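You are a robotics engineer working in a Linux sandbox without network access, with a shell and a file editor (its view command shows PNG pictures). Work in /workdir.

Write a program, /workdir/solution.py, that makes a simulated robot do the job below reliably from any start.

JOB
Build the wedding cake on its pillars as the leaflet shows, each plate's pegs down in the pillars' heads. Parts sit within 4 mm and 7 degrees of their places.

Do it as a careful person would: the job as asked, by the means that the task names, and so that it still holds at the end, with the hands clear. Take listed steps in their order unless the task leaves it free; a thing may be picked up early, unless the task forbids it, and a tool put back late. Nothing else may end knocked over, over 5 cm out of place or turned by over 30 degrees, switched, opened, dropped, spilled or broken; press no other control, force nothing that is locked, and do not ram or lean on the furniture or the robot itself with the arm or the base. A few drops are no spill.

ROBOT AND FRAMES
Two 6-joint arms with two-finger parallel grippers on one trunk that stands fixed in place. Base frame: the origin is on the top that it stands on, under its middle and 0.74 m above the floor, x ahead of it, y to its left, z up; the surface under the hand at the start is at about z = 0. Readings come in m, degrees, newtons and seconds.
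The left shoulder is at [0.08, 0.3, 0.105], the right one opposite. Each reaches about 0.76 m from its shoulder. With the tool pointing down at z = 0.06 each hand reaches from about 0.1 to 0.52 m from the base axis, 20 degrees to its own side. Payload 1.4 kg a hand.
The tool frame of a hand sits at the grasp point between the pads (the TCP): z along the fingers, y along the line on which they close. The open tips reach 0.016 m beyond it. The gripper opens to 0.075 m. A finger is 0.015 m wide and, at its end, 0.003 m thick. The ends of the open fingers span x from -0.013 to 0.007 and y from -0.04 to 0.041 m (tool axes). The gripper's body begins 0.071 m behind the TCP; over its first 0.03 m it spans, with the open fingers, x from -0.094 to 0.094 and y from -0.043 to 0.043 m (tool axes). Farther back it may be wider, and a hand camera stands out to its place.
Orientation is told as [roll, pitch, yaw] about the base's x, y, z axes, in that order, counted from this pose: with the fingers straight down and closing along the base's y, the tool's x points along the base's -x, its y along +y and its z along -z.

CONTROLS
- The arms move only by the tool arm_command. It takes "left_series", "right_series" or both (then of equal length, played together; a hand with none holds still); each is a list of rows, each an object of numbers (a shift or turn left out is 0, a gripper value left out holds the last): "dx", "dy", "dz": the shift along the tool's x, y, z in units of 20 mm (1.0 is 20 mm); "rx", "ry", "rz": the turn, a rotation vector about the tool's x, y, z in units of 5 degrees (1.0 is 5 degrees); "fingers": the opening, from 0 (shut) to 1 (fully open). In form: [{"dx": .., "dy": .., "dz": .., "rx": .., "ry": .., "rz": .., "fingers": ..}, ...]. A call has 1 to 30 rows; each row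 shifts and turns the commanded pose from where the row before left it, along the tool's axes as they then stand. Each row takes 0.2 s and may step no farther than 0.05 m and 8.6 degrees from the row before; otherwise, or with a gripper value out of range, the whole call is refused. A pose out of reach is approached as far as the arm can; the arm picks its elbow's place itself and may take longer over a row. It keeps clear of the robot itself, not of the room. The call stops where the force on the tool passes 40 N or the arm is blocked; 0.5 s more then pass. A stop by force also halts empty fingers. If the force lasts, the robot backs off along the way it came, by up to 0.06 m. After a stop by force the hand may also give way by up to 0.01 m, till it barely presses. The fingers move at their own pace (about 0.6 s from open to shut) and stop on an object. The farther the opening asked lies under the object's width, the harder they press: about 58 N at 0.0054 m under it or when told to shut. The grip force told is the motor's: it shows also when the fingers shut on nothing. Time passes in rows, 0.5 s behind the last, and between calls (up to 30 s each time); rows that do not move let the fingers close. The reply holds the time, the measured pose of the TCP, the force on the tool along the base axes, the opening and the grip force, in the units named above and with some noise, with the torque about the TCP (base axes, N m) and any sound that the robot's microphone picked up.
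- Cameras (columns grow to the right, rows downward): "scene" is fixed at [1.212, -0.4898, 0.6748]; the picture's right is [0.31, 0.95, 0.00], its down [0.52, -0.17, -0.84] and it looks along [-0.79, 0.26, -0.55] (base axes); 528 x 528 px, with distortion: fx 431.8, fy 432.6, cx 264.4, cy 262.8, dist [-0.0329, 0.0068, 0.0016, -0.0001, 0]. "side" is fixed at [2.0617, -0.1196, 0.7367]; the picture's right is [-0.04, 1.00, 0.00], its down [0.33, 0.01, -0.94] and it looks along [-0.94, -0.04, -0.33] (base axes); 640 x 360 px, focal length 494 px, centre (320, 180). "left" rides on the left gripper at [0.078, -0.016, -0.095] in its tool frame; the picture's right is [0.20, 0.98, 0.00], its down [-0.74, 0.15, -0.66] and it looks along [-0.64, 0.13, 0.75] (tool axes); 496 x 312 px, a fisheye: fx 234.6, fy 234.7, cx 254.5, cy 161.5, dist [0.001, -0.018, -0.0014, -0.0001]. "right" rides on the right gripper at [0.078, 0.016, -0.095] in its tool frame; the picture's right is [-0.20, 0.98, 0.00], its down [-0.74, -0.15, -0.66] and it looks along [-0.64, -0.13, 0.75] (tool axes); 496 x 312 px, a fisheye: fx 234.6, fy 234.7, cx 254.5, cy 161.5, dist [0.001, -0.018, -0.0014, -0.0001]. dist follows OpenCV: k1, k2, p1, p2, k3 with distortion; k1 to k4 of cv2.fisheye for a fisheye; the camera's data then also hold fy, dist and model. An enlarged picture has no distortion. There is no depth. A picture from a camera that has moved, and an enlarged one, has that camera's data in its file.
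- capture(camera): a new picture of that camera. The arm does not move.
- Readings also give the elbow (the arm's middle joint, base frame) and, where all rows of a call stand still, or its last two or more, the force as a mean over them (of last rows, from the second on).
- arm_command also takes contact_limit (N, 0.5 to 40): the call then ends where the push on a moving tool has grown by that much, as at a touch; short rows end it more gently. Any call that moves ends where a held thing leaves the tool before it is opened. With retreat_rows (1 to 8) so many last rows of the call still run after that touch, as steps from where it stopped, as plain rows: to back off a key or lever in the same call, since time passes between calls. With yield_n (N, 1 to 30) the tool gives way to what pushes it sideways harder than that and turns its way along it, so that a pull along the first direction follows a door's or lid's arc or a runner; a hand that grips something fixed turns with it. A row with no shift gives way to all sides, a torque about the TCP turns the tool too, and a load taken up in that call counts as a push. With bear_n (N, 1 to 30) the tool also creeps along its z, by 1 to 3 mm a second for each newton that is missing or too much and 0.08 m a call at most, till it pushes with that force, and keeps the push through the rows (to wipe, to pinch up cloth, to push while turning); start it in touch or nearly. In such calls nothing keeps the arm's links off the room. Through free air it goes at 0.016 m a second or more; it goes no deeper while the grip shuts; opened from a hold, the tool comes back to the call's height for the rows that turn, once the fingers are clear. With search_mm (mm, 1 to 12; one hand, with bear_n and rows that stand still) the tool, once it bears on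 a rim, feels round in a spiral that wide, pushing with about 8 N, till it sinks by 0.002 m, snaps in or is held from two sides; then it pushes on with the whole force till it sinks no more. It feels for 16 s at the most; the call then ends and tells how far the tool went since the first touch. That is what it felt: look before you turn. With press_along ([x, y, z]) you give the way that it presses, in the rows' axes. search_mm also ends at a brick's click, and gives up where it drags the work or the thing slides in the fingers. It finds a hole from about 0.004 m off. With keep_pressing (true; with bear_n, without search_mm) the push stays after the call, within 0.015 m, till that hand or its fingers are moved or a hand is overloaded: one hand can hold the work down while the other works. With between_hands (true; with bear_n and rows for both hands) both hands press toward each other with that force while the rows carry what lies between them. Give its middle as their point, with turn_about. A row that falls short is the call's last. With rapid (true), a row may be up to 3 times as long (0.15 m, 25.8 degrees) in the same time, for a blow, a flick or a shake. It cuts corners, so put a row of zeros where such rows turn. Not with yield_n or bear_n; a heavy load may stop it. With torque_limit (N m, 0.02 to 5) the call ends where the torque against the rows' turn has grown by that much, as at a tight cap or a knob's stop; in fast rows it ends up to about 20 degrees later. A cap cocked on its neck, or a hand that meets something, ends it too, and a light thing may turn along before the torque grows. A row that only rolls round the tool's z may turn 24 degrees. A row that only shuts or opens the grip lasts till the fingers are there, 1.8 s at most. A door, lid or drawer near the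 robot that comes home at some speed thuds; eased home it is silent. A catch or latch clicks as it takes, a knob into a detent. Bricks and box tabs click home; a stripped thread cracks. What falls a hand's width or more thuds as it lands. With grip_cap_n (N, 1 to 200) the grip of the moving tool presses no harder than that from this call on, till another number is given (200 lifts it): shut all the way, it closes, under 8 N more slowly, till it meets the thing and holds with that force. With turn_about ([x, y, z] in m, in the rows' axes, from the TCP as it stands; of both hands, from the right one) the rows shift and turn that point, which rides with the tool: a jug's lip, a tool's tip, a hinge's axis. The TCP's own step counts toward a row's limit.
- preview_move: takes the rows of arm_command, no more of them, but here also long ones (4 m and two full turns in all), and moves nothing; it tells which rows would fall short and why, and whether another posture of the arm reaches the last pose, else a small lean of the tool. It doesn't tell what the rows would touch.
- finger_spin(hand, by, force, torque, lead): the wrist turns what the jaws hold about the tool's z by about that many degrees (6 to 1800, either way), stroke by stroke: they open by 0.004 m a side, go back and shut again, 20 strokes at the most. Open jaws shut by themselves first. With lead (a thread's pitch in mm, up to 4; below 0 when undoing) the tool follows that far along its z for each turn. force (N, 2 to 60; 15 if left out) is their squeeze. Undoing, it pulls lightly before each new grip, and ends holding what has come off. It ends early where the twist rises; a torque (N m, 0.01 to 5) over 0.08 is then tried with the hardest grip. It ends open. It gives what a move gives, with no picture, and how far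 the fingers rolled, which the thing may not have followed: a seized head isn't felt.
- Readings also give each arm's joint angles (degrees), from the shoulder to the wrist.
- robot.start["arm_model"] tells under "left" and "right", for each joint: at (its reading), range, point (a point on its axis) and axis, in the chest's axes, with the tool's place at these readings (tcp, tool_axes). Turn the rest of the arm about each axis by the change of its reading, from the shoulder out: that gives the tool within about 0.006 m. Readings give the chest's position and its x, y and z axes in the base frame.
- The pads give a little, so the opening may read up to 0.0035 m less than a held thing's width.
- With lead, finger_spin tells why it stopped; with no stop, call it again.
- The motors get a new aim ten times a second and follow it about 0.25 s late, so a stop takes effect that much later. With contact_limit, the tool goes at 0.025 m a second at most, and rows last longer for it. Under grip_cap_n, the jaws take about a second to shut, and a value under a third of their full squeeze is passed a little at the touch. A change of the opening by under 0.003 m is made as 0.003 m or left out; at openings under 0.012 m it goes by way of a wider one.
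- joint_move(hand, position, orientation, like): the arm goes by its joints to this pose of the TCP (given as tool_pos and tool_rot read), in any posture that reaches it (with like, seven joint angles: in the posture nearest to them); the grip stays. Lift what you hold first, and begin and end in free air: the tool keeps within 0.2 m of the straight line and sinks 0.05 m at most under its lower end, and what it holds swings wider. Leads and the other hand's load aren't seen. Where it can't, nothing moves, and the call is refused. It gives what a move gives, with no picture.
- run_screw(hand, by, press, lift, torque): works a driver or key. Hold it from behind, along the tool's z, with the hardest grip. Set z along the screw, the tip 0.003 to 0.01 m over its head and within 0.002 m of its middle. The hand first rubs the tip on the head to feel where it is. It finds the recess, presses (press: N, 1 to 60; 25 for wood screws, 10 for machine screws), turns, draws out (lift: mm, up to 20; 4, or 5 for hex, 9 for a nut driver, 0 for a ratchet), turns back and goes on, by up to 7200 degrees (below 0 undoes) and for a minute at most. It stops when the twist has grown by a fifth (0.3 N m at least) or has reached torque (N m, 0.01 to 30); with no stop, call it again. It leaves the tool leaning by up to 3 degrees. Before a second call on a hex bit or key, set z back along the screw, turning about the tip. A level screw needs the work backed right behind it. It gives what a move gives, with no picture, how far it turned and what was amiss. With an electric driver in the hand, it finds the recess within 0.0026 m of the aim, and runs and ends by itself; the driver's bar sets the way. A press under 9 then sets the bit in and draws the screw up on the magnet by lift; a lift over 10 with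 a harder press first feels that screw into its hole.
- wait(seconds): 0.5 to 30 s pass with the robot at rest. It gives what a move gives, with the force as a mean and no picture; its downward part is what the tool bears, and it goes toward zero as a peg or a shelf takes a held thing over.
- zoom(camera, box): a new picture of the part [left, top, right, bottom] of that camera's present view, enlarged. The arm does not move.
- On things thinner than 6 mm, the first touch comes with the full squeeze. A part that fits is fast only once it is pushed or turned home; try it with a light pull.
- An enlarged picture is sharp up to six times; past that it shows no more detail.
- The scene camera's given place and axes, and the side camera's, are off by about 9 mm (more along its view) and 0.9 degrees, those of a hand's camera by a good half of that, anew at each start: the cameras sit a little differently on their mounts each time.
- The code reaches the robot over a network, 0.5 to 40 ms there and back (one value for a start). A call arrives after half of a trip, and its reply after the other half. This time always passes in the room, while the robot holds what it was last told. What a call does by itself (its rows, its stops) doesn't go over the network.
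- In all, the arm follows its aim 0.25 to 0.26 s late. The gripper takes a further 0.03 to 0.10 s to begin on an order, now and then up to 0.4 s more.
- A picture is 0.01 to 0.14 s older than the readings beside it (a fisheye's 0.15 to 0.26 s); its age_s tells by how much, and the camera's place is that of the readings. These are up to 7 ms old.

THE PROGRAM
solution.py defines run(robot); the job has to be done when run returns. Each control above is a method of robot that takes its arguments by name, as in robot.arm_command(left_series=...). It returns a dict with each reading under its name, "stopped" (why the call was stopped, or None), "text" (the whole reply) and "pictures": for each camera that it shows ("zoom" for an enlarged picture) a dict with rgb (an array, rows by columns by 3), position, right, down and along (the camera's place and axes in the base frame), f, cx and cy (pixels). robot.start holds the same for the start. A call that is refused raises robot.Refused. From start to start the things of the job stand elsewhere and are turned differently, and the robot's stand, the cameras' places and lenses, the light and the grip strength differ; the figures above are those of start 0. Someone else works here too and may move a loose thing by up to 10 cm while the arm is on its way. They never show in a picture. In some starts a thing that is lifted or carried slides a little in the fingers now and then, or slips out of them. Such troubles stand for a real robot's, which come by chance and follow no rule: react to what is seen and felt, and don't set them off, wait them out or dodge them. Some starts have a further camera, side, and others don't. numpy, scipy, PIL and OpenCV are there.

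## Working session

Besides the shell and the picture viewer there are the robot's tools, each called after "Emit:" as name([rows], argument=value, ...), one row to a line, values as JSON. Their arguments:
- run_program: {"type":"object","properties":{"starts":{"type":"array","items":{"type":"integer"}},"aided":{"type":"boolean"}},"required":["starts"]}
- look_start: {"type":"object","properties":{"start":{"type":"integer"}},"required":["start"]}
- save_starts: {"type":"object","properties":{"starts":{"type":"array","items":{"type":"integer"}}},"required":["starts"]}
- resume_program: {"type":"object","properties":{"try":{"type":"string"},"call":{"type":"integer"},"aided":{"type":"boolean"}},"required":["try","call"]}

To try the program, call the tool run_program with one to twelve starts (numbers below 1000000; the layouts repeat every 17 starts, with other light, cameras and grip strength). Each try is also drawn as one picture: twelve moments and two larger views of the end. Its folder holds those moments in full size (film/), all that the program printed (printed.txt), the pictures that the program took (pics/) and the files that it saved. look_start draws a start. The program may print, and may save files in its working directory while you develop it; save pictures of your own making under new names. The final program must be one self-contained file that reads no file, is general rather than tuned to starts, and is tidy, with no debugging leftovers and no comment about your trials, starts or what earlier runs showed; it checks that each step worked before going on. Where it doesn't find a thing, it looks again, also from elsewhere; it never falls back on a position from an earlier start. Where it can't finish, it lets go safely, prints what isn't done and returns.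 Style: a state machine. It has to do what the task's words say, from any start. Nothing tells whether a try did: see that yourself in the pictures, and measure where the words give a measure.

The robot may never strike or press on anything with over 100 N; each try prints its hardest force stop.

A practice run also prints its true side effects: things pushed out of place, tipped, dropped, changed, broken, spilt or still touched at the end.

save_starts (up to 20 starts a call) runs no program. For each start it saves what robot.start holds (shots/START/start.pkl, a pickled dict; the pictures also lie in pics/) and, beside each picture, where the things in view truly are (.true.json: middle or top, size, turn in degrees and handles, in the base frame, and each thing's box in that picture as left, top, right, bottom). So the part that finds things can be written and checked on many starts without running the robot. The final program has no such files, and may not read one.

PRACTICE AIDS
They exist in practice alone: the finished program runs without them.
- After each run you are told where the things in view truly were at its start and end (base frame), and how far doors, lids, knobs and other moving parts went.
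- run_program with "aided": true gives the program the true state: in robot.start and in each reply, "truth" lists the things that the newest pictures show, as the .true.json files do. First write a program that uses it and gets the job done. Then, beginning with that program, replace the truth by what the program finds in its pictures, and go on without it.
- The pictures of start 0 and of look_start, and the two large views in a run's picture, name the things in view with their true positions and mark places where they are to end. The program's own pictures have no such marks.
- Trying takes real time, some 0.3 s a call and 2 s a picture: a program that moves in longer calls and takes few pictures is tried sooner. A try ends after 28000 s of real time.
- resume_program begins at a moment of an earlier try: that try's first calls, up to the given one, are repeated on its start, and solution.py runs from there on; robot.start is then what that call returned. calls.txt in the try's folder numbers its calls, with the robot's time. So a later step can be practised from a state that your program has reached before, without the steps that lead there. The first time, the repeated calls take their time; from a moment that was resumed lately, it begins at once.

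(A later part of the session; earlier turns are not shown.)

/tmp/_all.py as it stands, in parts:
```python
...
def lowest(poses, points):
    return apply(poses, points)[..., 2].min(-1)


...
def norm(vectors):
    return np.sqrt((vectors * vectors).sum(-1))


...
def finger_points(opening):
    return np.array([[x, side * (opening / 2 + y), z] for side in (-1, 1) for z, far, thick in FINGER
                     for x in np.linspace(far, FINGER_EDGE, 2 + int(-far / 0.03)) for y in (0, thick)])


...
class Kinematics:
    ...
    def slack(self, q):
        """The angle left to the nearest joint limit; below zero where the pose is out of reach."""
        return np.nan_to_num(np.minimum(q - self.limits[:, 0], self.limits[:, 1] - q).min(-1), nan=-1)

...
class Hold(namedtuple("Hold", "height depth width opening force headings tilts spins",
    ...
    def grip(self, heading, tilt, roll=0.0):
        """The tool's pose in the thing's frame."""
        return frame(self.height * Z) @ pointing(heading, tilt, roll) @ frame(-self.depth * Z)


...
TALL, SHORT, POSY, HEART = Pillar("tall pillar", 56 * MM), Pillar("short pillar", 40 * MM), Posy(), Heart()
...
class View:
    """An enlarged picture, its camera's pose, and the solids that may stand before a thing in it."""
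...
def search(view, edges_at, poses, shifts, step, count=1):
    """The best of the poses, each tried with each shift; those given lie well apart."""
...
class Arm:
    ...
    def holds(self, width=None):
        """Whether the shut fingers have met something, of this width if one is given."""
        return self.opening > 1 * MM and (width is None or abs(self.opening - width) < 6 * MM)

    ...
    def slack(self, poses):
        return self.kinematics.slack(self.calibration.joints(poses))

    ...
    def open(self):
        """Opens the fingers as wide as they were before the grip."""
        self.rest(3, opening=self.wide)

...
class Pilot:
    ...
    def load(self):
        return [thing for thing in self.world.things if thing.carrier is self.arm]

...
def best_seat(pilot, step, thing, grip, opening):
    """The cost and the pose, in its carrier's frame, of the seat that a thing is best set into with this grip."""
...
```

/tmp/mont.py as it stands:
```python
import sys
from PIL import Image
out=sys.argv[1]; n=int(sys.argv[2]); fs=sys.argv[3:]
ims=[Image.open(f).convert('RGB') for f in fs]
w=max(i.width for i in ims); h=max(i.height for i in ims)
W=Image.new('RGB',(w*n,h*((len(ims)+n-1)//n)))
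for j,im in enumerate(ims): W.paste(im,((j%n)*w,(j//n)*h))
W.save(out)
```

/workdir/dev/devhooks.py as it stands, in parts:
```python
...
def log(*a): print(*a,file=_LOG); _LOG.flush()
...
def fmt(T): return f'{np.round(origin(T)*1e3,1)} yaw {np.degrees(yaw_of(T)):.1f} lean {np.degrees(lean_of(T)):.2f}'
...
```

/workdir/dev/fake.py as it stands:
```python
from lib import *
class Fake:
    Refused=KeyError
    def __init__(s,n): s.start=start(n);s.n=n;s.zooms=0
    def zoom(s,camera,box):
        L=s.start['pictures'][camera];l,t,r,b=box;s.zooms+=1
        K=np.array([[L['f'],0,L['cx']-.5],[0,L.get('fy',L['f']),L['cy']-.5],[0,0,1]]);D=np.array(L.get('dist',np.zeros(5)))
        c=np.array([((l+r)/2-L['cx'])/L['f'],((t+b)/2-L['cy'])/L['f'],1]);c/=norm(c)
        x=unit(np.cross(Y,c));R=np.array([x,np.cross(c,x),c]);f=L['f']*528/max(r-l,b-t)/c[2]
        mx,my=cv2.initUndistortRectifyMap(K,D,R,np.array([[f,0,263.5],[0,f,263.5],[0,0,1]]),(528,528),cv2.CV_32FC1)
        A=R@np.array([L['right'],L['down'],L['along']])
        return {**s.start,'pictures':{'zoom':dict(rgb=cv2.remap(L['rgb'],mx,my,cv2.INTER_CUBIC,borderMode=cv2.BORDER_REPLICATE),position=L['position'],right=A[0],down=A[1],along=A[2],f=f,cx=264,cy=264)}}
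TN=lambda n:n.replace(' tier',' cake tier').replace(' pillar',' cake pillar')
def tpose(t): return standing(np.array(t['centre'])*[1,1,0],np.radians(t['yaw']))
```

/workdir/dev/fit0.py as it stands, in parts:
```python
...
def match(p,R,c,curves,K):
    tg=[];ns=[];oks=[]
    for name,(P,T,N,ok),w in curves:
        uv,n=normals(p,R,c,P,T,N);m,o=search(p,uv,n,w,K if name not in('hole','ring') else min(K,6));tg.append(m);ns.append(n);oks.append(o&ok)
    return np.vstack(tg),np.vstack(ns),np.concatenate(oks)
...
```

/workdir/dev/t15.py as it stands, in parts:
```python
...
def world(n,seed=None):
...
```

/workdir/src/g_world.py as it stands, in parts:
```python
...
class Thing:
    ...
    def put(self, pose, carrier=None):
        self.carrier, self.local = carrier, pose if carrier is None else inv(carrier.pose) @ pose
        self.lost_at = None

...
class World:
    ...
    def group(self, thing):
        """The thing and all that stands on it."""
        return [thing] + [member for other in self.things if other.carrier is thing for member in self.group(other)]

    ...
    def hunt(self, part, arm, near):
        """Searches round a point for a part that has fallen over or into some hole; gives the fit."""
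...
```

```bash
cd /workdir/dev; cat > hunt.py <<'E'
from t15 import *
def loadhunt(f):
    d=pickle.load(open(f,'rb'));n=int(f.split('_start')[1].split('/')[0])%17
    J=world(n);W=J.world
    for th,(loc,c) in zip(W.things,d['things']): th.local=loc;th.carrier=None if c is None else W.things[c]
    im,focal,c,pose,solids=d['view'];v=View(dict(rgb=im,f=focal,cx=c[0]+.5,cy=c[1]+.5),pose);v.arms=[(Solid if n=='Solid' else Balls)(*s) for n,s in solids]
    part=W.things[d['part']];part.lost_at=d['near']
    for st in J.steps:
        c=[x for x in W.group(W.tiers[0])[1:] if x.kind is st.kind and x not in J.done]
        if not c: break
        J.done.append(c[0])
    def look(arm,centre,radius):
        w=View(dict(rgb=im,f=focal,cx=v.centre[0]+.5,cy=v.centre[1]+.5),pose);w.arms=v.arms;return w
    J.eyes.look=look
    return J,part,d,v
E
cat > t34.py <<'E'
from hunt import *
J,part,d,v=loadhunt('/workdir/runs/021_start60/136_HUNT_right.pkl');W=J.world
print(len(J.done),d['truth'])
F=W.hunt(part,J.arms[0],d['near']);print(F.support,fmt(F.pose),F.pose.round(3))
part.put(F.pose);hold=HEART.holds[1]
for p in J.pilots:
  for h in hold.headings:
    o=[]
    for t in hold.tilts:
        g=hold.grip(h,t);T=part.pose@g
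        o.append(f'{np.degrees(t):.0f}: low{lowest(T,finger_points(hold.opening))*1e3:.0f} sl{np.degrees(p.arm.slack(T)):.0f} s{best_seat(p,J.step,part,g,hold.opening)[0]:.0f}')
    print(p.arm.side,round(np.degrees(h)),*o)
E
python3 t34.py
```

```text
9 [{'name': 'heart topper', 'centre': [0.428, -0.385, 0.009], 'size': [0.05, 0.022, 0.077], 'yaw': 68.0, 'tilt': 102, 'foot_top_z': [-0.009, 0.028]}]
0.63125 [ 399.7 -400.1    9.7] yaw 69.9 lean 101.97 [[ 0.343  0.196  0.919  0.4  ]
 [ 0.939 -0.069 -0.336 -0.4  ]
 [-0.003  0.978 -0.207  0.01 ]
 [ 0.     0.     0.     1.   ]]
right 75 90: low-97 sl-73 s2 85: low-90 sl-71 s2 80: low-82 sl-67 s2 75: low-79 sl-57 s2 70: low-79 sl-57 s2 65: low-78 sl-57 s2 60: low-77 sl-57 s2 -70: low-7 sl-49 s7 -90: low-6 sl-51 sinf
right 90 90: low-89 sl-72 s2 85: low-82 sl-70 s2 80: low-74 sl-65 s2 75: low-71 sl-57 s2 70: low-71 sl-57 s2 65: low-70 sl-57 s2 60: low-69 sl-57 s2 -70: low-2 sl-59 s7 -90: low-1 sl-58 sinf
right 105 90: low-96 sl-72 s2 85: low-90 sl-70 s2 80: low-82 sl-64 s2 75: low-79 sl-57 s2 70: low-79 sl-57 s2 65: low-78 sl-57 s2 60: low-77 sl-57 s2 -70: low-7 sl-54 s5 -90: low-6 sl-58 sinf
right 255 90: low-6 sl9 s2 85: low-6 sl1 s2 80: low-6 sl-7 s2 75: low-6 sl-17 s2 70: low-7 sl-57 s2 65: low-7 sl-57 s2 60: low-17 sl-57 s2 -70: low-90 sl-90 s7 -90: low-78 sl-88 sinf
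right 270 90: low-1 sl11 s2 85: low-1 sl4 s2 80: low-1 sl-5 s2 75: low-1 sl-14 s2 70: low-2 sl-57 s2 65: low-2 sl-57 s2 60: low-6 sl-57 s2 -70: low-83 sl-92 s7 -90: low-70 sl-89 sinf
right 285 90: low-6 sl12 s2 85: low-6 sl4 s2 80: low-6 sl-4 s2 75: low-6 sl-13 s2 70: low-6 sl-27 s2 65: low-7 sl-57 s2 60: low-17 sl-57 s2 -70: low-90 sl-91 s5 -90: low-78 sl-88 sinf
left 75 90: low-97 sl-57 s4 85: low-90 sl-57 s6 80: low-82 sl-57 s6 75: low-79 sl-57 s6 70: low-79 sl-57 s6 65: low-78 sl-57 s8 60: low-77 sl-57 sinf -70: low-7 sl-57 sinf -90: low-6 sl-57 sinf
left 90 90: low-89 sl-57 s5 85: low-82 sl-57 s6 80: low-74 sl-57 s6 75: low-71 sl-57 s6 70: low-71 sl-57 s8 65: low-70 sl-57 s8 60: low-69 sl-57 sinf -70: low-2 sl-57 sinf -90: low-1 sl-57 sinf
left 105 90: low-96 sl-57 s4 85: low-90 sl-57 s4 80: low-82 sl-57 s4 75: low-79 sl-57 s6 70: low-79 sl-57 s6 65: low-78 sl-57 s8 60: low-77 sl-57 sinf -70: low-7 sl-57 sinf -90: low-6 sl-57 sinf
left 255 90: low-6 sl-57 s4 85: low-6 sl-57 s6 80: low-6 sl-57 s6 75: low-6 sl-57 s6 70: low-7 sl-57 s6 65: low-7 sl-57 s8 60: low-17 sl-57 sinf -70: low-90 sl-57 sinf -90: low-78 sl-57 sinf
left 270 90: low-1 sl-57 s5 85: low-1 sl-57 s6 80: low-1 sl-57 s6 75: low-1 sl-57 s6 70: low-2 sl-57 s8 65: low-2 sl-57 s8 60: low-6 sl-57 sinf -70: low-83 sl-57 sinf -90: low-70 sl-57 sinf
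left 285 90: low-6 sl-57 s4 85: low-6 sl-57 s4 80: low-6 sl-57 s4 75: low-6 sl-57 s6 70: low-6 sl-57 s6 65: low-7 sl-57 s8 60: low-17 sl-57 sinf -70: low-90 sl-57 sinf -90: low-78 sl-57 sinf
```

```bash
cd /workdir/runs; for s in 36 37 38 39 40 41 42 43 44 45; do echo "### $s"; grep -h "SCENARIO\|INJECT\|hunt merit 0.[6-9]\|PICK.*True" 018_start$s/log.txt | cut -c1-130 | head -12; cut -c1-110 018_start$s/printed.txt | uniq -c; done
```

```text
### 36
SCENARIO 2 {0: ('drop', 0.5), 9: ('drop', 0.5)}
   INJECT drop at [ 259.3 -174.6  124.1] yaw -64.8 lean 0.38
      1 Trouble in SEAT: injected drop.
      2 Trouble in SEEK: the right arm stopped: stopped in row 18 (right hand): the force on the tool passed its limit
      1 Trouble in SEEK: the right arm stopped: stopped in row 15 (right hand): the force on the tool passed its limit
      1 Trouble in SEEK: the right arm stopped: stopped in row 17 (right hand): the force on the tool passed its limit
      1 The rose posy is not to be found.
      1 Not done: rose posy, tall pillar, tall pillar, tall pillar, middle tier, short pillar, short pillar, short pil
### 37
SCENARIO 3 {1: ('drop', 0), 5: ('drop', 0.5)}
   INJECT drop at [169.  101.4 104.1] yaw 71.9 lean 0.33
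    hunt merit 0.89 [167.9 102.1  33.6] yaw 142.1 lean 0.50
    PICK right -26.9 hold (0.048, 0) spin 290.0 tilt 30.0 loose True
   INJECT drop at [379.5  -8.1 257. ] yaw 42.0 lean 17.86
    hunt merit 0.9 [325.9   1.5  14.9] yaw -59.4 lean 90.85
    PICK left -14.5 hold (0.035, 0.008) spin 270.0 tilt 65.0 loose True
      2 Trouble in SEAT: injected drop.
      1 The cake is built.
### 38
SCENARIO 4 {2: ('drop', 0.5), 8: ('miss',)}
   INJECT drop at [355.4   8.  273.2] yaw 47.6 lean 22.50
    hunt merit 0.8 [ 169.1 -164.4   14.5] yaw 140.6 lean 91.36
    hunt merit 0.86 [ 166.  -160.2   15.7] yaw 140.5 lean 90.26
      1 Trouble in SEAT: injected drop.
     11 Trouble in PICK: no grip on the tall pillar can be reached.
      1 Not done: tall pillar, middle tier, short pillar, short pillar, short pillar, top tier, heart topper.
### 39
SCENARIO 5 {6: ('drop', 1), 9: ('drop', 0)}
   INJECT drop at [ 396.7 -227.7  244.5] yaw 13.4 lean 0.09
    hunt merit 0.81 [ 395.  -228.9  182.9] yaw 133.2 lean 0.32
    PICK right -26.9 hold (0.032, 0) spin 240.0 tilt 40.0 loose True
   INJECT drop at [131.8 -43.6 103.1] yaw 89.7 lean 2.49
    PICK right -21.2 hold (0.036000000000000004, 0) spin 0.0 tilt 55.0 loose True
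      4 Trouble in HAND_OVER: there is no place to hand the middle tier over.
      2 Trouble in SEAT: injected drop.
      1 The cake is built.
### 40
SCENARIO 6 {4: ('down',)}
      1 Trouble in SEAT: injected set down.
      1 Trouble in SET_DOWN: there is no free place on the table.
      1 The cake is built.
### 41
SCENARIO 7 {8: ('downg',), 9: ('down',)}
    hunt merit 0.63 [ 405.  -420.3   11. ] yaw 60.6 lean 101.09
      1 Trouble in HAND_OVER: injected set down.
      1 Trouble in SEAT: injected set down.
     10 Trouble in PICK: no grip on the heart topper can be reached.
      1 Not done: heart topper.
### 42
SCENARIO 8 {3: ('down',), 4: ('miss',)}
    hunt merit 0.81 [ 321.4 -329.    16.1] yaw 54.3 lean 91.65
    PICK right -15.1 hold (0.051000000000000004, 0.008) spin 270.0 tilt 90.0 loose True
   INJECT miss
      1 Trouble in SEAT: injected set down.
      1 The cake is built.
### 43
SCENARIO 9 {0: ('drop', 1), 9: ('drop', 1)}
   INJECT drop at [ 412.3 -125.1  134.5] yaw -48.2 lean 0.05
    hunt merit 0.96 [ 408.1 -123.9   80.9] yaw 131.3 lean 13.71
    PICK right -26.9 hold (0.031, 0) spin 260.0 tilt 30.0 loose True
   INJECT drop at [ 421.7 -118.8  337.3] yaw 3.0 lean 1.23
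    hunt merit 0.66 [ 204.7 -105.1   12.8] yaw 159.8 lean 102.10
    PICK right -16.1 hold (0.006, 0.008) spin 0.0 tilt 90.0 loose True
    hunt merit 0.68 [ 206.2 -287.9   13.3] yaw 29.8 lean 101.67
    hunt merit 0.73 [ 204.4 -289.    12.2] yaw 30.2 lean 101.07
    PICK right -16.0 hold (0.006, 0.008) spin 0.0 tilt 85.0 loose True
      2 Trouble in SEAT: injected drop.
      2 Trouble in CHECK: the heart topper does not sit in its place.
      1 The heart topper is not to be found.
      1 Not done: heart topper.
### 44
SCENARIO 10 {0: ('drop', 0), 5: ('drop', 0)}
   INJECT drop at [ 193.7 -101.7   99.6] yaw 60.5 lean 0.78
    hunt merit 0.9 [ 193.9 -100.7   30.8] yaw 120.9 lean 0.91
    PICK right -26.9 hold (0.031, 0) spin 300.0 tilt 30.0 loose True
    PICK right -26.9 hold (0.031, 0) spin 290.0 tilt 40.0 loose True
    hunt merit 0.92 [ 193.7 -100.6   31.1] yaw 120.9 lean 1.31
    PICK right -26.7 hold (0.031, 0) spin 290.0 tilt 40.0 loose True
    hunt merit 0.92 [191.9 -99.4  30.7] yaw 120.9 lean 1.49
    PICK right -26.5 hold (0.031, 0) spin 300.0 tilt 40.0 loose True
    hunt merit 0.9 [ 190.6 -100.2   29.8] yaw 120.9 lean 2.33
    PICK right -26.7 hold (0.031, 0) spin 320.0 tilt 30.0 loose True
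      1 Trouble in SEAT: injected drop.
      1 Trouble in PICK: the fingers did not close on the rose posy.
      1 Trouble in PICK: the rose posy is not where it was.
      2 Trouble in PICK: the fingers did not close on the rose posy.
      1 Trouble in PICK: the rose posy is not to be seen in the fingers.
      3 Trouble in SEAT: the rose posy is not to be seen in the fingers.
      1 Trouble in SEEK: the right arm stopped: stopped in row 21 (right hand): the arm was blocked (forearm on someth
      1 Trouble in SEEK: the right arm stopped: stopped in row 21 (right hand): the force on the tool passed its limit
      1 Not done: rose posy, tall pillar, tall pillar, tall pillar, middle tier, short pillar, short pillar, short pil
### 45
SCENARIO 11 {0: ('down',), 2: ('drop', 1)}
      1 Trouble in SEAT: injected set down.
      1 Trouble in SEEK: the right arm stopped: stopped in row 19 (right hand): the force on the tool passed its limit
      1 Trouble in SEEK: the right arm stopped: stopped in row 17 (right hand): the force on the tool passed its limit
      1 Trouble in SEEK: the right arm stopped: stopped in row 19 (right hand): the force on the tool passed its limit
      1 Trouble in SEEK: the right arm stopped: stopped in row 18 (right hand): the force on the tool passed its limit
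      6 Trouble in PICK: no grip on the rose posy can be reached.
      1 Not done: rose posy, tall pillar, tall pillar, tall pillar, middle tier, short pillar, short pillar, short pil
```

```bash
cd /workdir/runs; grep -h "HUNT" 018_start45/log.txt | head -12 | cut -c1-120; grep -h "HUNT" 018_start36/log.txt | head -8 | cut -c1-120; grep -h "_pick_rose\|_seat_rose\|TROUBLE\|play6 0" 018_start44/log.txt | cut -c1-220 | head -40
```

```text
    042_HUNT_right [ 0.34  -0.346  0.009] [([0.333, -0.353, 0.016], -131.0, 64)]
    047_HUNT_right [ 0.34  -0.346  0.009] [([0.333, -0.353, 0.016], -131.0, 64)]
    052_HUNT_left [ 0.34  -0.346  0.009] [([0.333, -0.353, 0.016], -131.0, 64)]
    057_HUNT_left [ 0.34  -0.346  0.009] [([0.333, -0.353, 0.016], -131.0, 64)]
    062_HUNT_scene [ 0.34  -0.346  0.   ] [([0.333, -0.353, 0.016], -131.0, 64)]
    067_HUNT_scene [ 0.14  -0.346  0.   ] [([0.333, -0.353, 0.016], -131.0, 64)]
    072_HUNT_scene [ 0.34  -0.546  0.   ] [([0.333, -0.353, 0.016], -131.0, 64)]
    077_HUNT_scene [ 0.34  -0.146  0.   ] [([0.333, -0.353, 0.016], -131.0, 64)]
    083_HUNT_scene [ 0.54  -0.346  0.   ] [([0.333, -0.353, 0.016], -131.0, 64)]
    088_HUNT_scene [ 0.14  -0.546  0.   ] [([0.333, -0.353, 0.016], -131.0, 64)]
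    093_HUNT_scene [ 0.14  -0.146  0.   ] [([0.333, -0.353, 0.016], -131.0, 64)]
    098_HUNT_scene [ 0.54  -0.546  0.   ] [([0.333, -0.353, 0.016], -131.0, 64)]
    042_HUNT_right [ 0.259 -0.175  0.017] [([0.186, -0.192, 0.016], -76.0, 64)]
    047_HUNT_right [ 0.259 -0.175  0.017] [([0.186, -0.192, 0.016], -76.0, 64)]
    052_HUNT_left [ 0.259 -0.175  0.017] [([0.186, -0.192, 0.016], -76.0, 64)]
    057_HUNT_left [ 0.259 -0.175  0.017] [([0.186, -0.192, 0.016], -76.0, 64)]
    062_HUNT_scene [ 0.259 -0.175  0.   ] [([0.186, -0.192, 0.016], -76.0, 64)]
    067_HUNT_scene [ 0.059 -0.175  0.   ] [([0.186, -0.192, 0.016], -76.0, 64)]
    072_HUNT_scene [ 0.259 -0.375  0.   ] [([0.186, -0.192, 0.016], -76.0, 64)]
    077_HUNT_scene [0.259 0.025 0.   ] [([0.186, -0.192, 0.016], -76.0, 64)]
      play6 0 right t 173.8 p [ 194.3 -100.    60.7] read-cmd [ 0.6  0.3 -0. ] [ 0.19 -0.2   0.11] F [-0.6, 0.2, 0.2] T [0.02, -0.01, -0.04] w 0.043 13.4 
   038_pick_rose_posy_right s=0.84 n=64 sh=1.00 [ 193.7 -101.7   99.6] yaw 60.5 lean 0.78 d [-0.1 -0.8  0.8] [-0.83  0.86  0.01] TRUE [  1. -23.  -1.] yaw -60.0 tilt 0 inhand [20.6 -0.  22.3]
      play6 0 right t 186.0 p [ 194.1 -101.1  130.4] read-cmd [ 0.3  0.5 -0.1] [-0.21 -0.01  0.02] F [0.1, 0.1, 0.0] T [-0.01, -0.02, 0.01] w 0.0 33.9 
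!! TROUBLE seat injected drop
   062_pick_rose_posy_right s=0.59 n=29 sh=0.66 [ 206.1 -108.3   42.1] yaw 120.9 lean 1.65 d [12.2 -7.6 11.2] [-1.41  1.61  0.03] TRUE [ 13. -29.  11.] yaw -60.0 tilt 0 
   063_pick_rose_posy_right s=0.59 n=34 sh=0.71 [ 204.5 -105.2   41.5] yaw 120.7 lean 7.55 d [-1.7  3.1 -0.6] [ 4.26  4.96 -0.08] TRUE [ 12. -27.  10.] yaw -60.0 tilt 0 
      play6 0 right t 259.7 p [ 202.3 -101.5   74.1] read-cmd [-4.9 15.1  6.8] [4.19 1.71 0.42] F [0.7, 2.2, 4.9] T [0.11, 0.26, 0.02] w 0.0375 12.1 
!! TROUBLE pick the fingers did not close on the rose posy
   067_pick_rose_posy_right s=0.67 n=9 sh=0.22 [185.1 -89.6  27.7] yaw 120.7 lean 7.75 d [-19.3  15.6 -13.8] [ 0.34  0.03 -0.04] TRUE [ -7. -11.  -4.] yaw -52.0 tilt 0 
!! TROUBLE pick the rose posy is not where it was
   091_pick_rose_posy_right s=0.67 n=27 sh=0.57 [188.7 -92.2  33. ] yaw 120.9 lean 2.35 d [-5.   8.3  1.9] [ 0.02 -1.73 -0.03] TRUE [ -5. -13.   2.] yaw -52.0 tilt 0 
   092_pick_rose_posy_right s=0.60 n=40 sh=0.62 [191.4 -91.6  35.3] yaw 121.0 lean 8.74 d [2.8 0.6 2.3] [-9.83  0.02 -0.3 ] TRUE [ -2. -11.   4.] yaw -52.0 tilt 0 
      play6 0 right t 352.4 p [195.1 -88.3  67. ] read-cmd [6.1 0.1 3.6] [-0.41 -2.19 -0.31] F [2.1, -0.8, 2.2] T [-0.09, -0.08, 0.05] w 0.0377 6.5 
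!! TROUBLE pick the fingers did not close on the rose posy
   116_pick_rose_posy_right s=0.67 n=24 sh=0.57 [183.6 -89.6  33. ] yaw 120.9 lean 4.68 d [-8.2  9.8  2.3] [ 1.69 -3.02 -0.05] TRUE [ -8. -12.   1.] yaw -48.0 tilt 0 
   117_pick_rose_posy_right s=0.61 n=41 sh=0.63 [189.  -87.3  34. ] yaw 120.5 lean 9.60 d [5.4 2.3 1.1] [-12.55   1.97  -1.03] TRUE [-2. -8.  2.] yaw -48.0 tilt 0 
      play6 0 right t 434.7 p [193.9 -76.2  68.9] read-cmd [4.4 7.5 4.3] [ 1.58 -1.41 -0.16] F [0.5, 1.5, 2.9] T [-0.02, -0.03, -0.02] w 0.0 4.5 
!! TROUBLE pick the fingers did not close on the rose posy
   141_pick_rose_posy_right s=0.68 n=22 sh=0.54 [180.8 -95.9  32.7] yaw 120.9 lean 1.27 d [-9.7  4.2  2.9] [-1.06  0.06 -0.  ] TRUE [-10. -18.   1.] yaw -24.0 tilt 0 
   142_pick_rose_posy_right s=0.62 n=32 sh=0.63 [180.4 -98.5  38.6] yaw 120.9 lean 6.93 d [-0.4 -2.6  5.9] [0.83 6.93 0.23] TRUE [-10. -21.   7.] yaw -24.0 tilt 0 
      play6 0 right t 509.0 p [186.1 -99.   70.2] read-cmd [ 1.4  1.2 -0.1] [ 0.13 -0.62 -0.17] F [1.4, 1.7, 1.1] T [-0.04, -0.03, 0.02] w 0.0428 14.0 
   143_pick_rose_posy_right s=0.11 n=62 sh=1.00 [ 176.7 -117.1  120.9] yaw 81.5 lean 7.90 d [ -0.9 -18.3  12.3] [-1.06  0.25  0.15] TRUE [ -5. -39.  19.] yaw -19.0 tilt 5 inhand [26.1  1.9  7. ]
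!! TROUBLE pick the rose posy is not to be seen in the fingers
   149_seat_rose_posy_right s=0.47 n=45 sh=1.00 [ 385.7 -180.2  147.3] yaw -6.0 lean 25.80 d [ 5.1  1.4 28.2] [  0.23 -25.92   0.98] TRUE [  4. -13.  33.] yaw -107.0 tilt 12 inhand [-1.5  3.9  5.1]
   151_seat_rose_posy_right s=0.20 n=30 sh=0.71 [ 391.3 -185.4   83.3] yaw -6.4 lean 0.57 d [ 11.9  -4.5 -15.9] [ 0.63 -0.29  0.  ] TRUE [ 35. -19.   5.] yaw -93.0 tilt 66 inhand [-12.5   1.9  22.1]
!! TROUBLE seat the rose posy is not to be seen in the fingers
   156_seat_rose_posy_right s=0.25 n=48 sh=1.00 [ 381.5 -180.5  118.2] yaw 73.8 lean 3.23 d [ 1.5  0.6 -1.2] [-2.49  1.31  0.03] TRUE [ 3.  4. 19.] yaw -13.0 tilt 66 inhand [-2.4  2.7  6.4]
!! TROUBLE seat the rose posy is not to be seen in the fingers
   161_seat_rose_posy_right s=0.27 n=48 sh=1.00 [ 384.6 -182.7  115. ] yaw 24.0 lean 3.40 d [ 4.7 -0.1 -4. ] [ 0.06  3.07 -0.02] TRUE [23. -4. 16.] yaw -63.0 tilt 66 inhand [-5.4  2.2  9.6]
!! TROUBLE seat the rose posy is not to be seen in the fingers
!! TROUBLE seek the right arm stopped: stopped in row 21 (right hand): the arm was blocked (forearm on something outside); the commanded pose is now the measured one
!! TROUBLE seek the right arm stopped: stopped in row 21 (right hand): the force on the tool passed its limit at 40 N (the readings are from after the stop); the commanded pose is now the measured one
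```

```bash
cd /workdir/runs; python3 /tmp/mont.py /tmp/m.png 3 018_start45/042_HUNT_right.jpg 018_start45/047_HUNT_right.jpg 018_start45/062_HUNT_scene.jpg 018_start36/047_HUNT_right.jpg 018_start36/062_HUNT_scene.jpg 018_start44/062_pick_rose_posy_right.jpg 018_start44/038_pick_rose_posy_right.jpg 018_start44/143_pick_rose_posy_right.jpg 018_start44/149_seat_rose_posy_right.jpg
```

```text
(no output)
```

View /tmp/m.png

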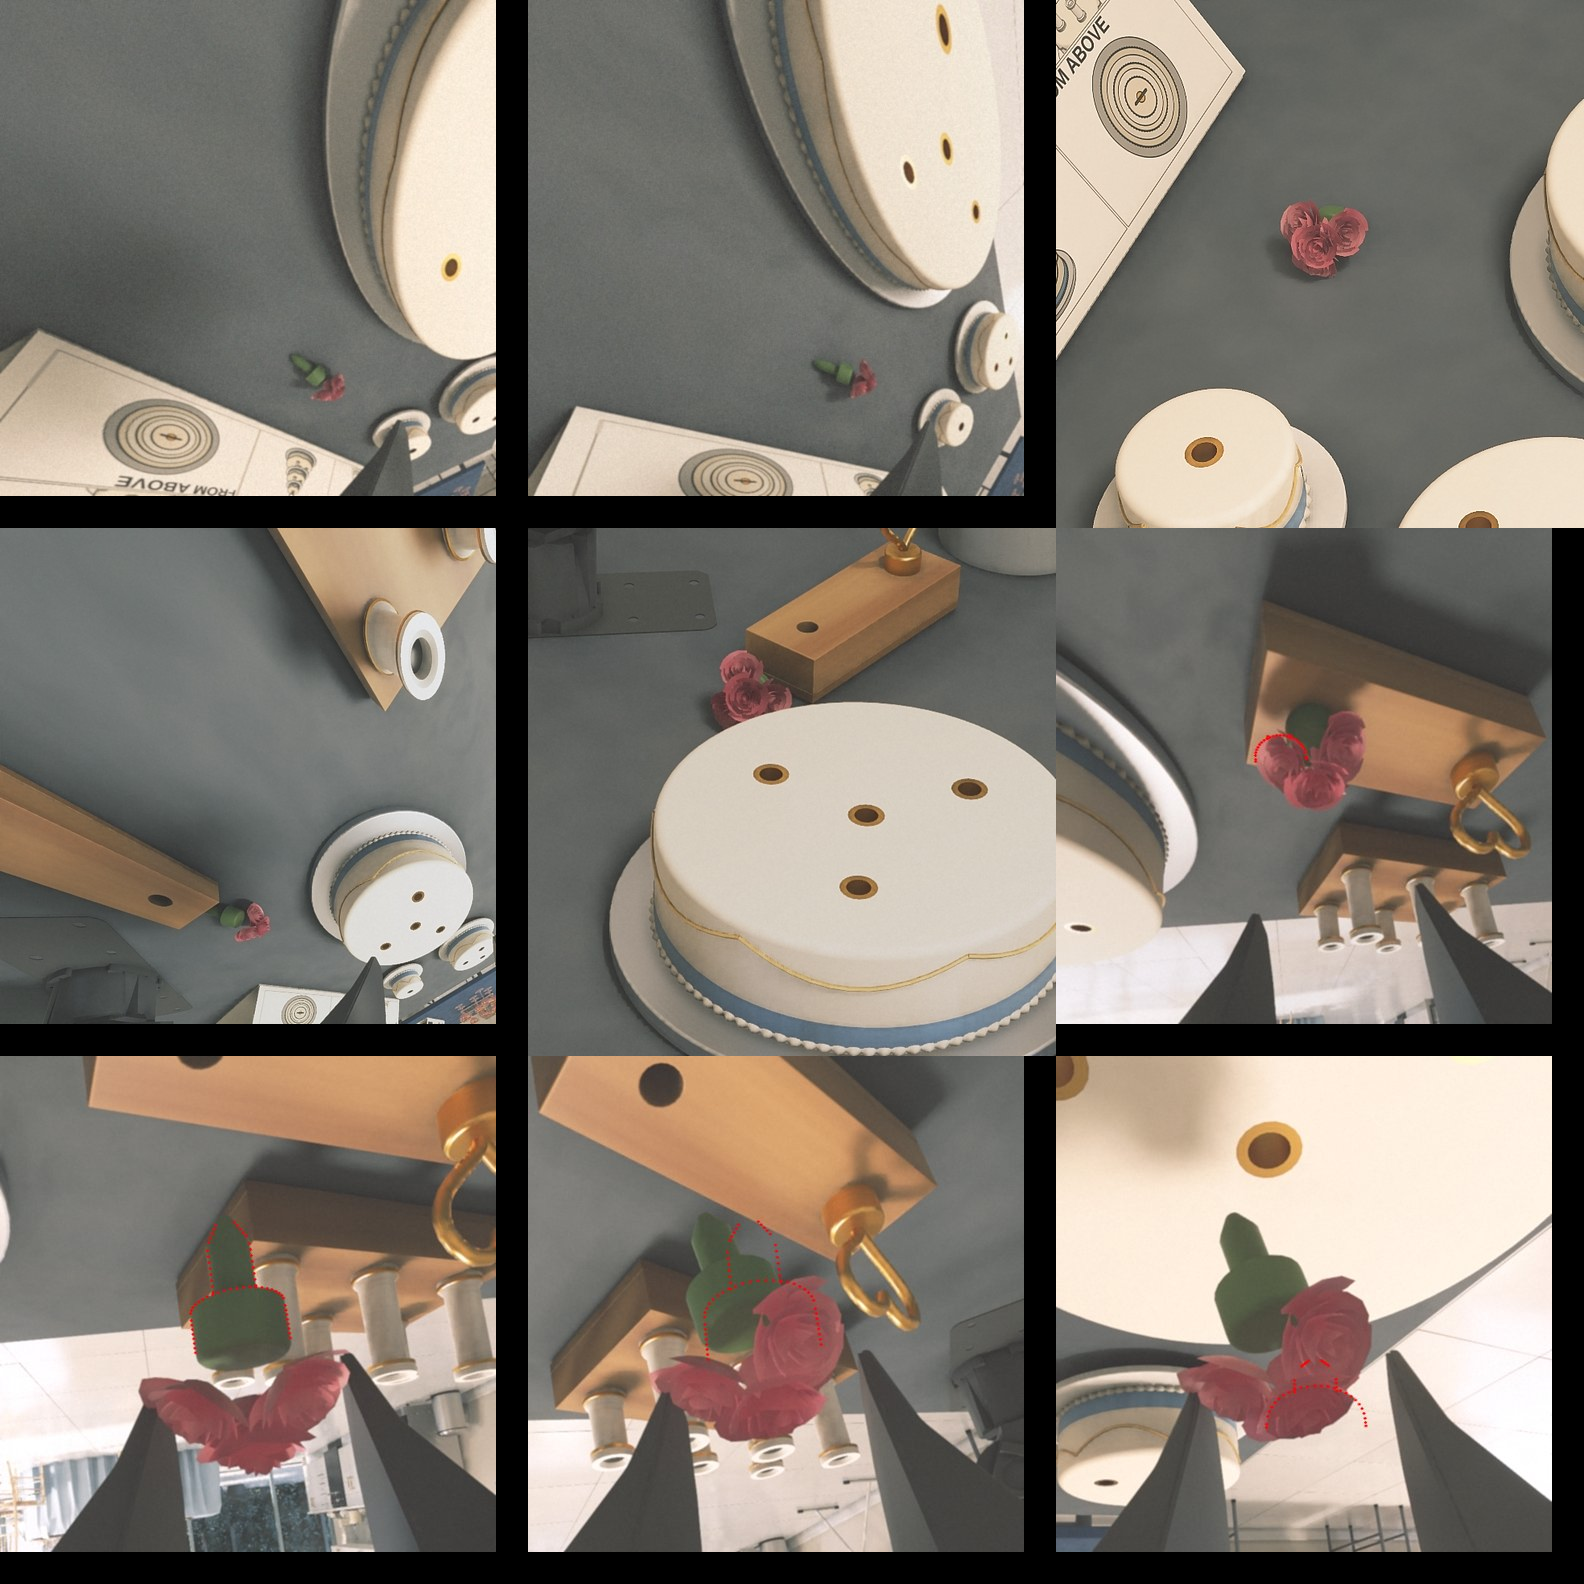

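```bash
cd /workdir/runs; python3 - <<'E'
import glob,re,numpy as np
for f in sorted(glob.glob('0[12][0-9]_start*/log.txt')):
    if not re.match(r'01[789]|021',f): continue
    o=[]
    for l in open(f):
        m=re.search(r'(\d+)_(seat|hand_over|pick)_(\w+)_(left|right) s=([\d.]+).* d \[([^\]]*)\] \[([^\]]*)\].*inhand',l)
        if m and float(m[5])>.45:
            d=np.array(m[6].split(),float);r=np.array(m[7].split(),float)
            if np.linalg.norm(d)>7 or np.linalg.norm(r)>7: o.append(f'{m[2]}:{m[3]}:{np.linalg.norm(d):.0f}mm/{np.linalg.norm(r):.0f}deg')
        if 'held thing left' in l and 'TROUBLE' in l: o.append('LEFT:'+l.split()[2])
    if o: print(f[:11],*o)
E
```

```text
017_start19 seat:heart_topper:9mm/8deg LEFT:pick
017_start28 LEFT:seat
018_start42 hand_over:middle_tier:8mm/3deg
018_start44 seat:rose_posy:29mm/26deg
019_start46 LEFT:pinch
019_start47 seat:rose_posy:7mm/1deg
021_start58 seat:middle_tier:9mm/4deg
021_start60 hand_over:top_tier:12mm/5deg seat:heart_topper:21mm/23deg
021_start64 hand_over:middle_tier:11mm/6deg
```

```bash
cd /workdir; wc -l src/*.py; ls dev runs | head -120; cat /tmp/ed.py; cat dev/mk.sh
```

```text
   131 src/a_geom.py
   168 src/b_kin.py
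   105 src/c_shapes.py
   202 src/c_things.py
   150 src/d_vision.py
   216 src/e_arm.py
    45 src/f_eyes.py
   249 src/g_world.py
   131 src/h_pilot.py
   219 src/i_plans.py
   490 src/j_job.py
  2106 total
dev:
base0.py
devhooks.py
dl.py
e1.py
e10.py
e2.py
e3.py
e4.py
e5.py
e6.py
e7.py
e8.py
e9.py
fake.py
fit0.py
fitparts.py
g1.py
g2.py
g3.py
g4.py
hunt.py
inject.py
k1.py
k2.py
k3.py
lib.py
mk.sh
shapefit.py
t1.py
t10.py
t11.py
t12.py
t13.py
t14.py
t15.py
t16.py
t17.py
t18.py
t19.py
t2.py
t20.py
t21.py
t22.py
t23.py
t24.py
t25.py
t26.py
t27.py
t28.py
t29.py
t3.py
t30.py
t31.py
t32.py
t33.py
t34.py
t4.py
t5.py
t6.py
trace.py
x0.py

runs:
002_start13
003_start11
004_start0
005_start16
006_start16
007_start16
007_start3
008_start0
008_start12
008_start13
009_start12
010_start13
011_start13
012_start13
013_start0
013_start1
013_start12
013_start16
013_start2
013_start9
014_start9
015_start0
015_start1
015_start11
015_start13
015_start16
015_start3
016_start0
016_start12
016_start13
016_start16
016_start3
016_start5
017_start17
017_start18
017_start19
017_start20
017_start21
017_start22
017_start23
017_start24
017_start25
017_start26
017_start27
017_start28
018_start34
018_start35
018_start36
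018_start37
018_start38
018_start39
018_start40
018_start41
018_start42
018_start43
018_start44
def sub(f,a,b):
    f='/workdir/src/'+f;s=open(f).read(); assert s.count(a)==1,(f,a,s.count(a)); open(f,'w').write(s.replace(a,b))
#!/bin/bash
cd /workdir; cat src/[a-z]_*.py dev/devhooks.py $(for f in "$@"; do echo dev/$f.py; done) > solution.py; python3 -m py_compile solution.py
```

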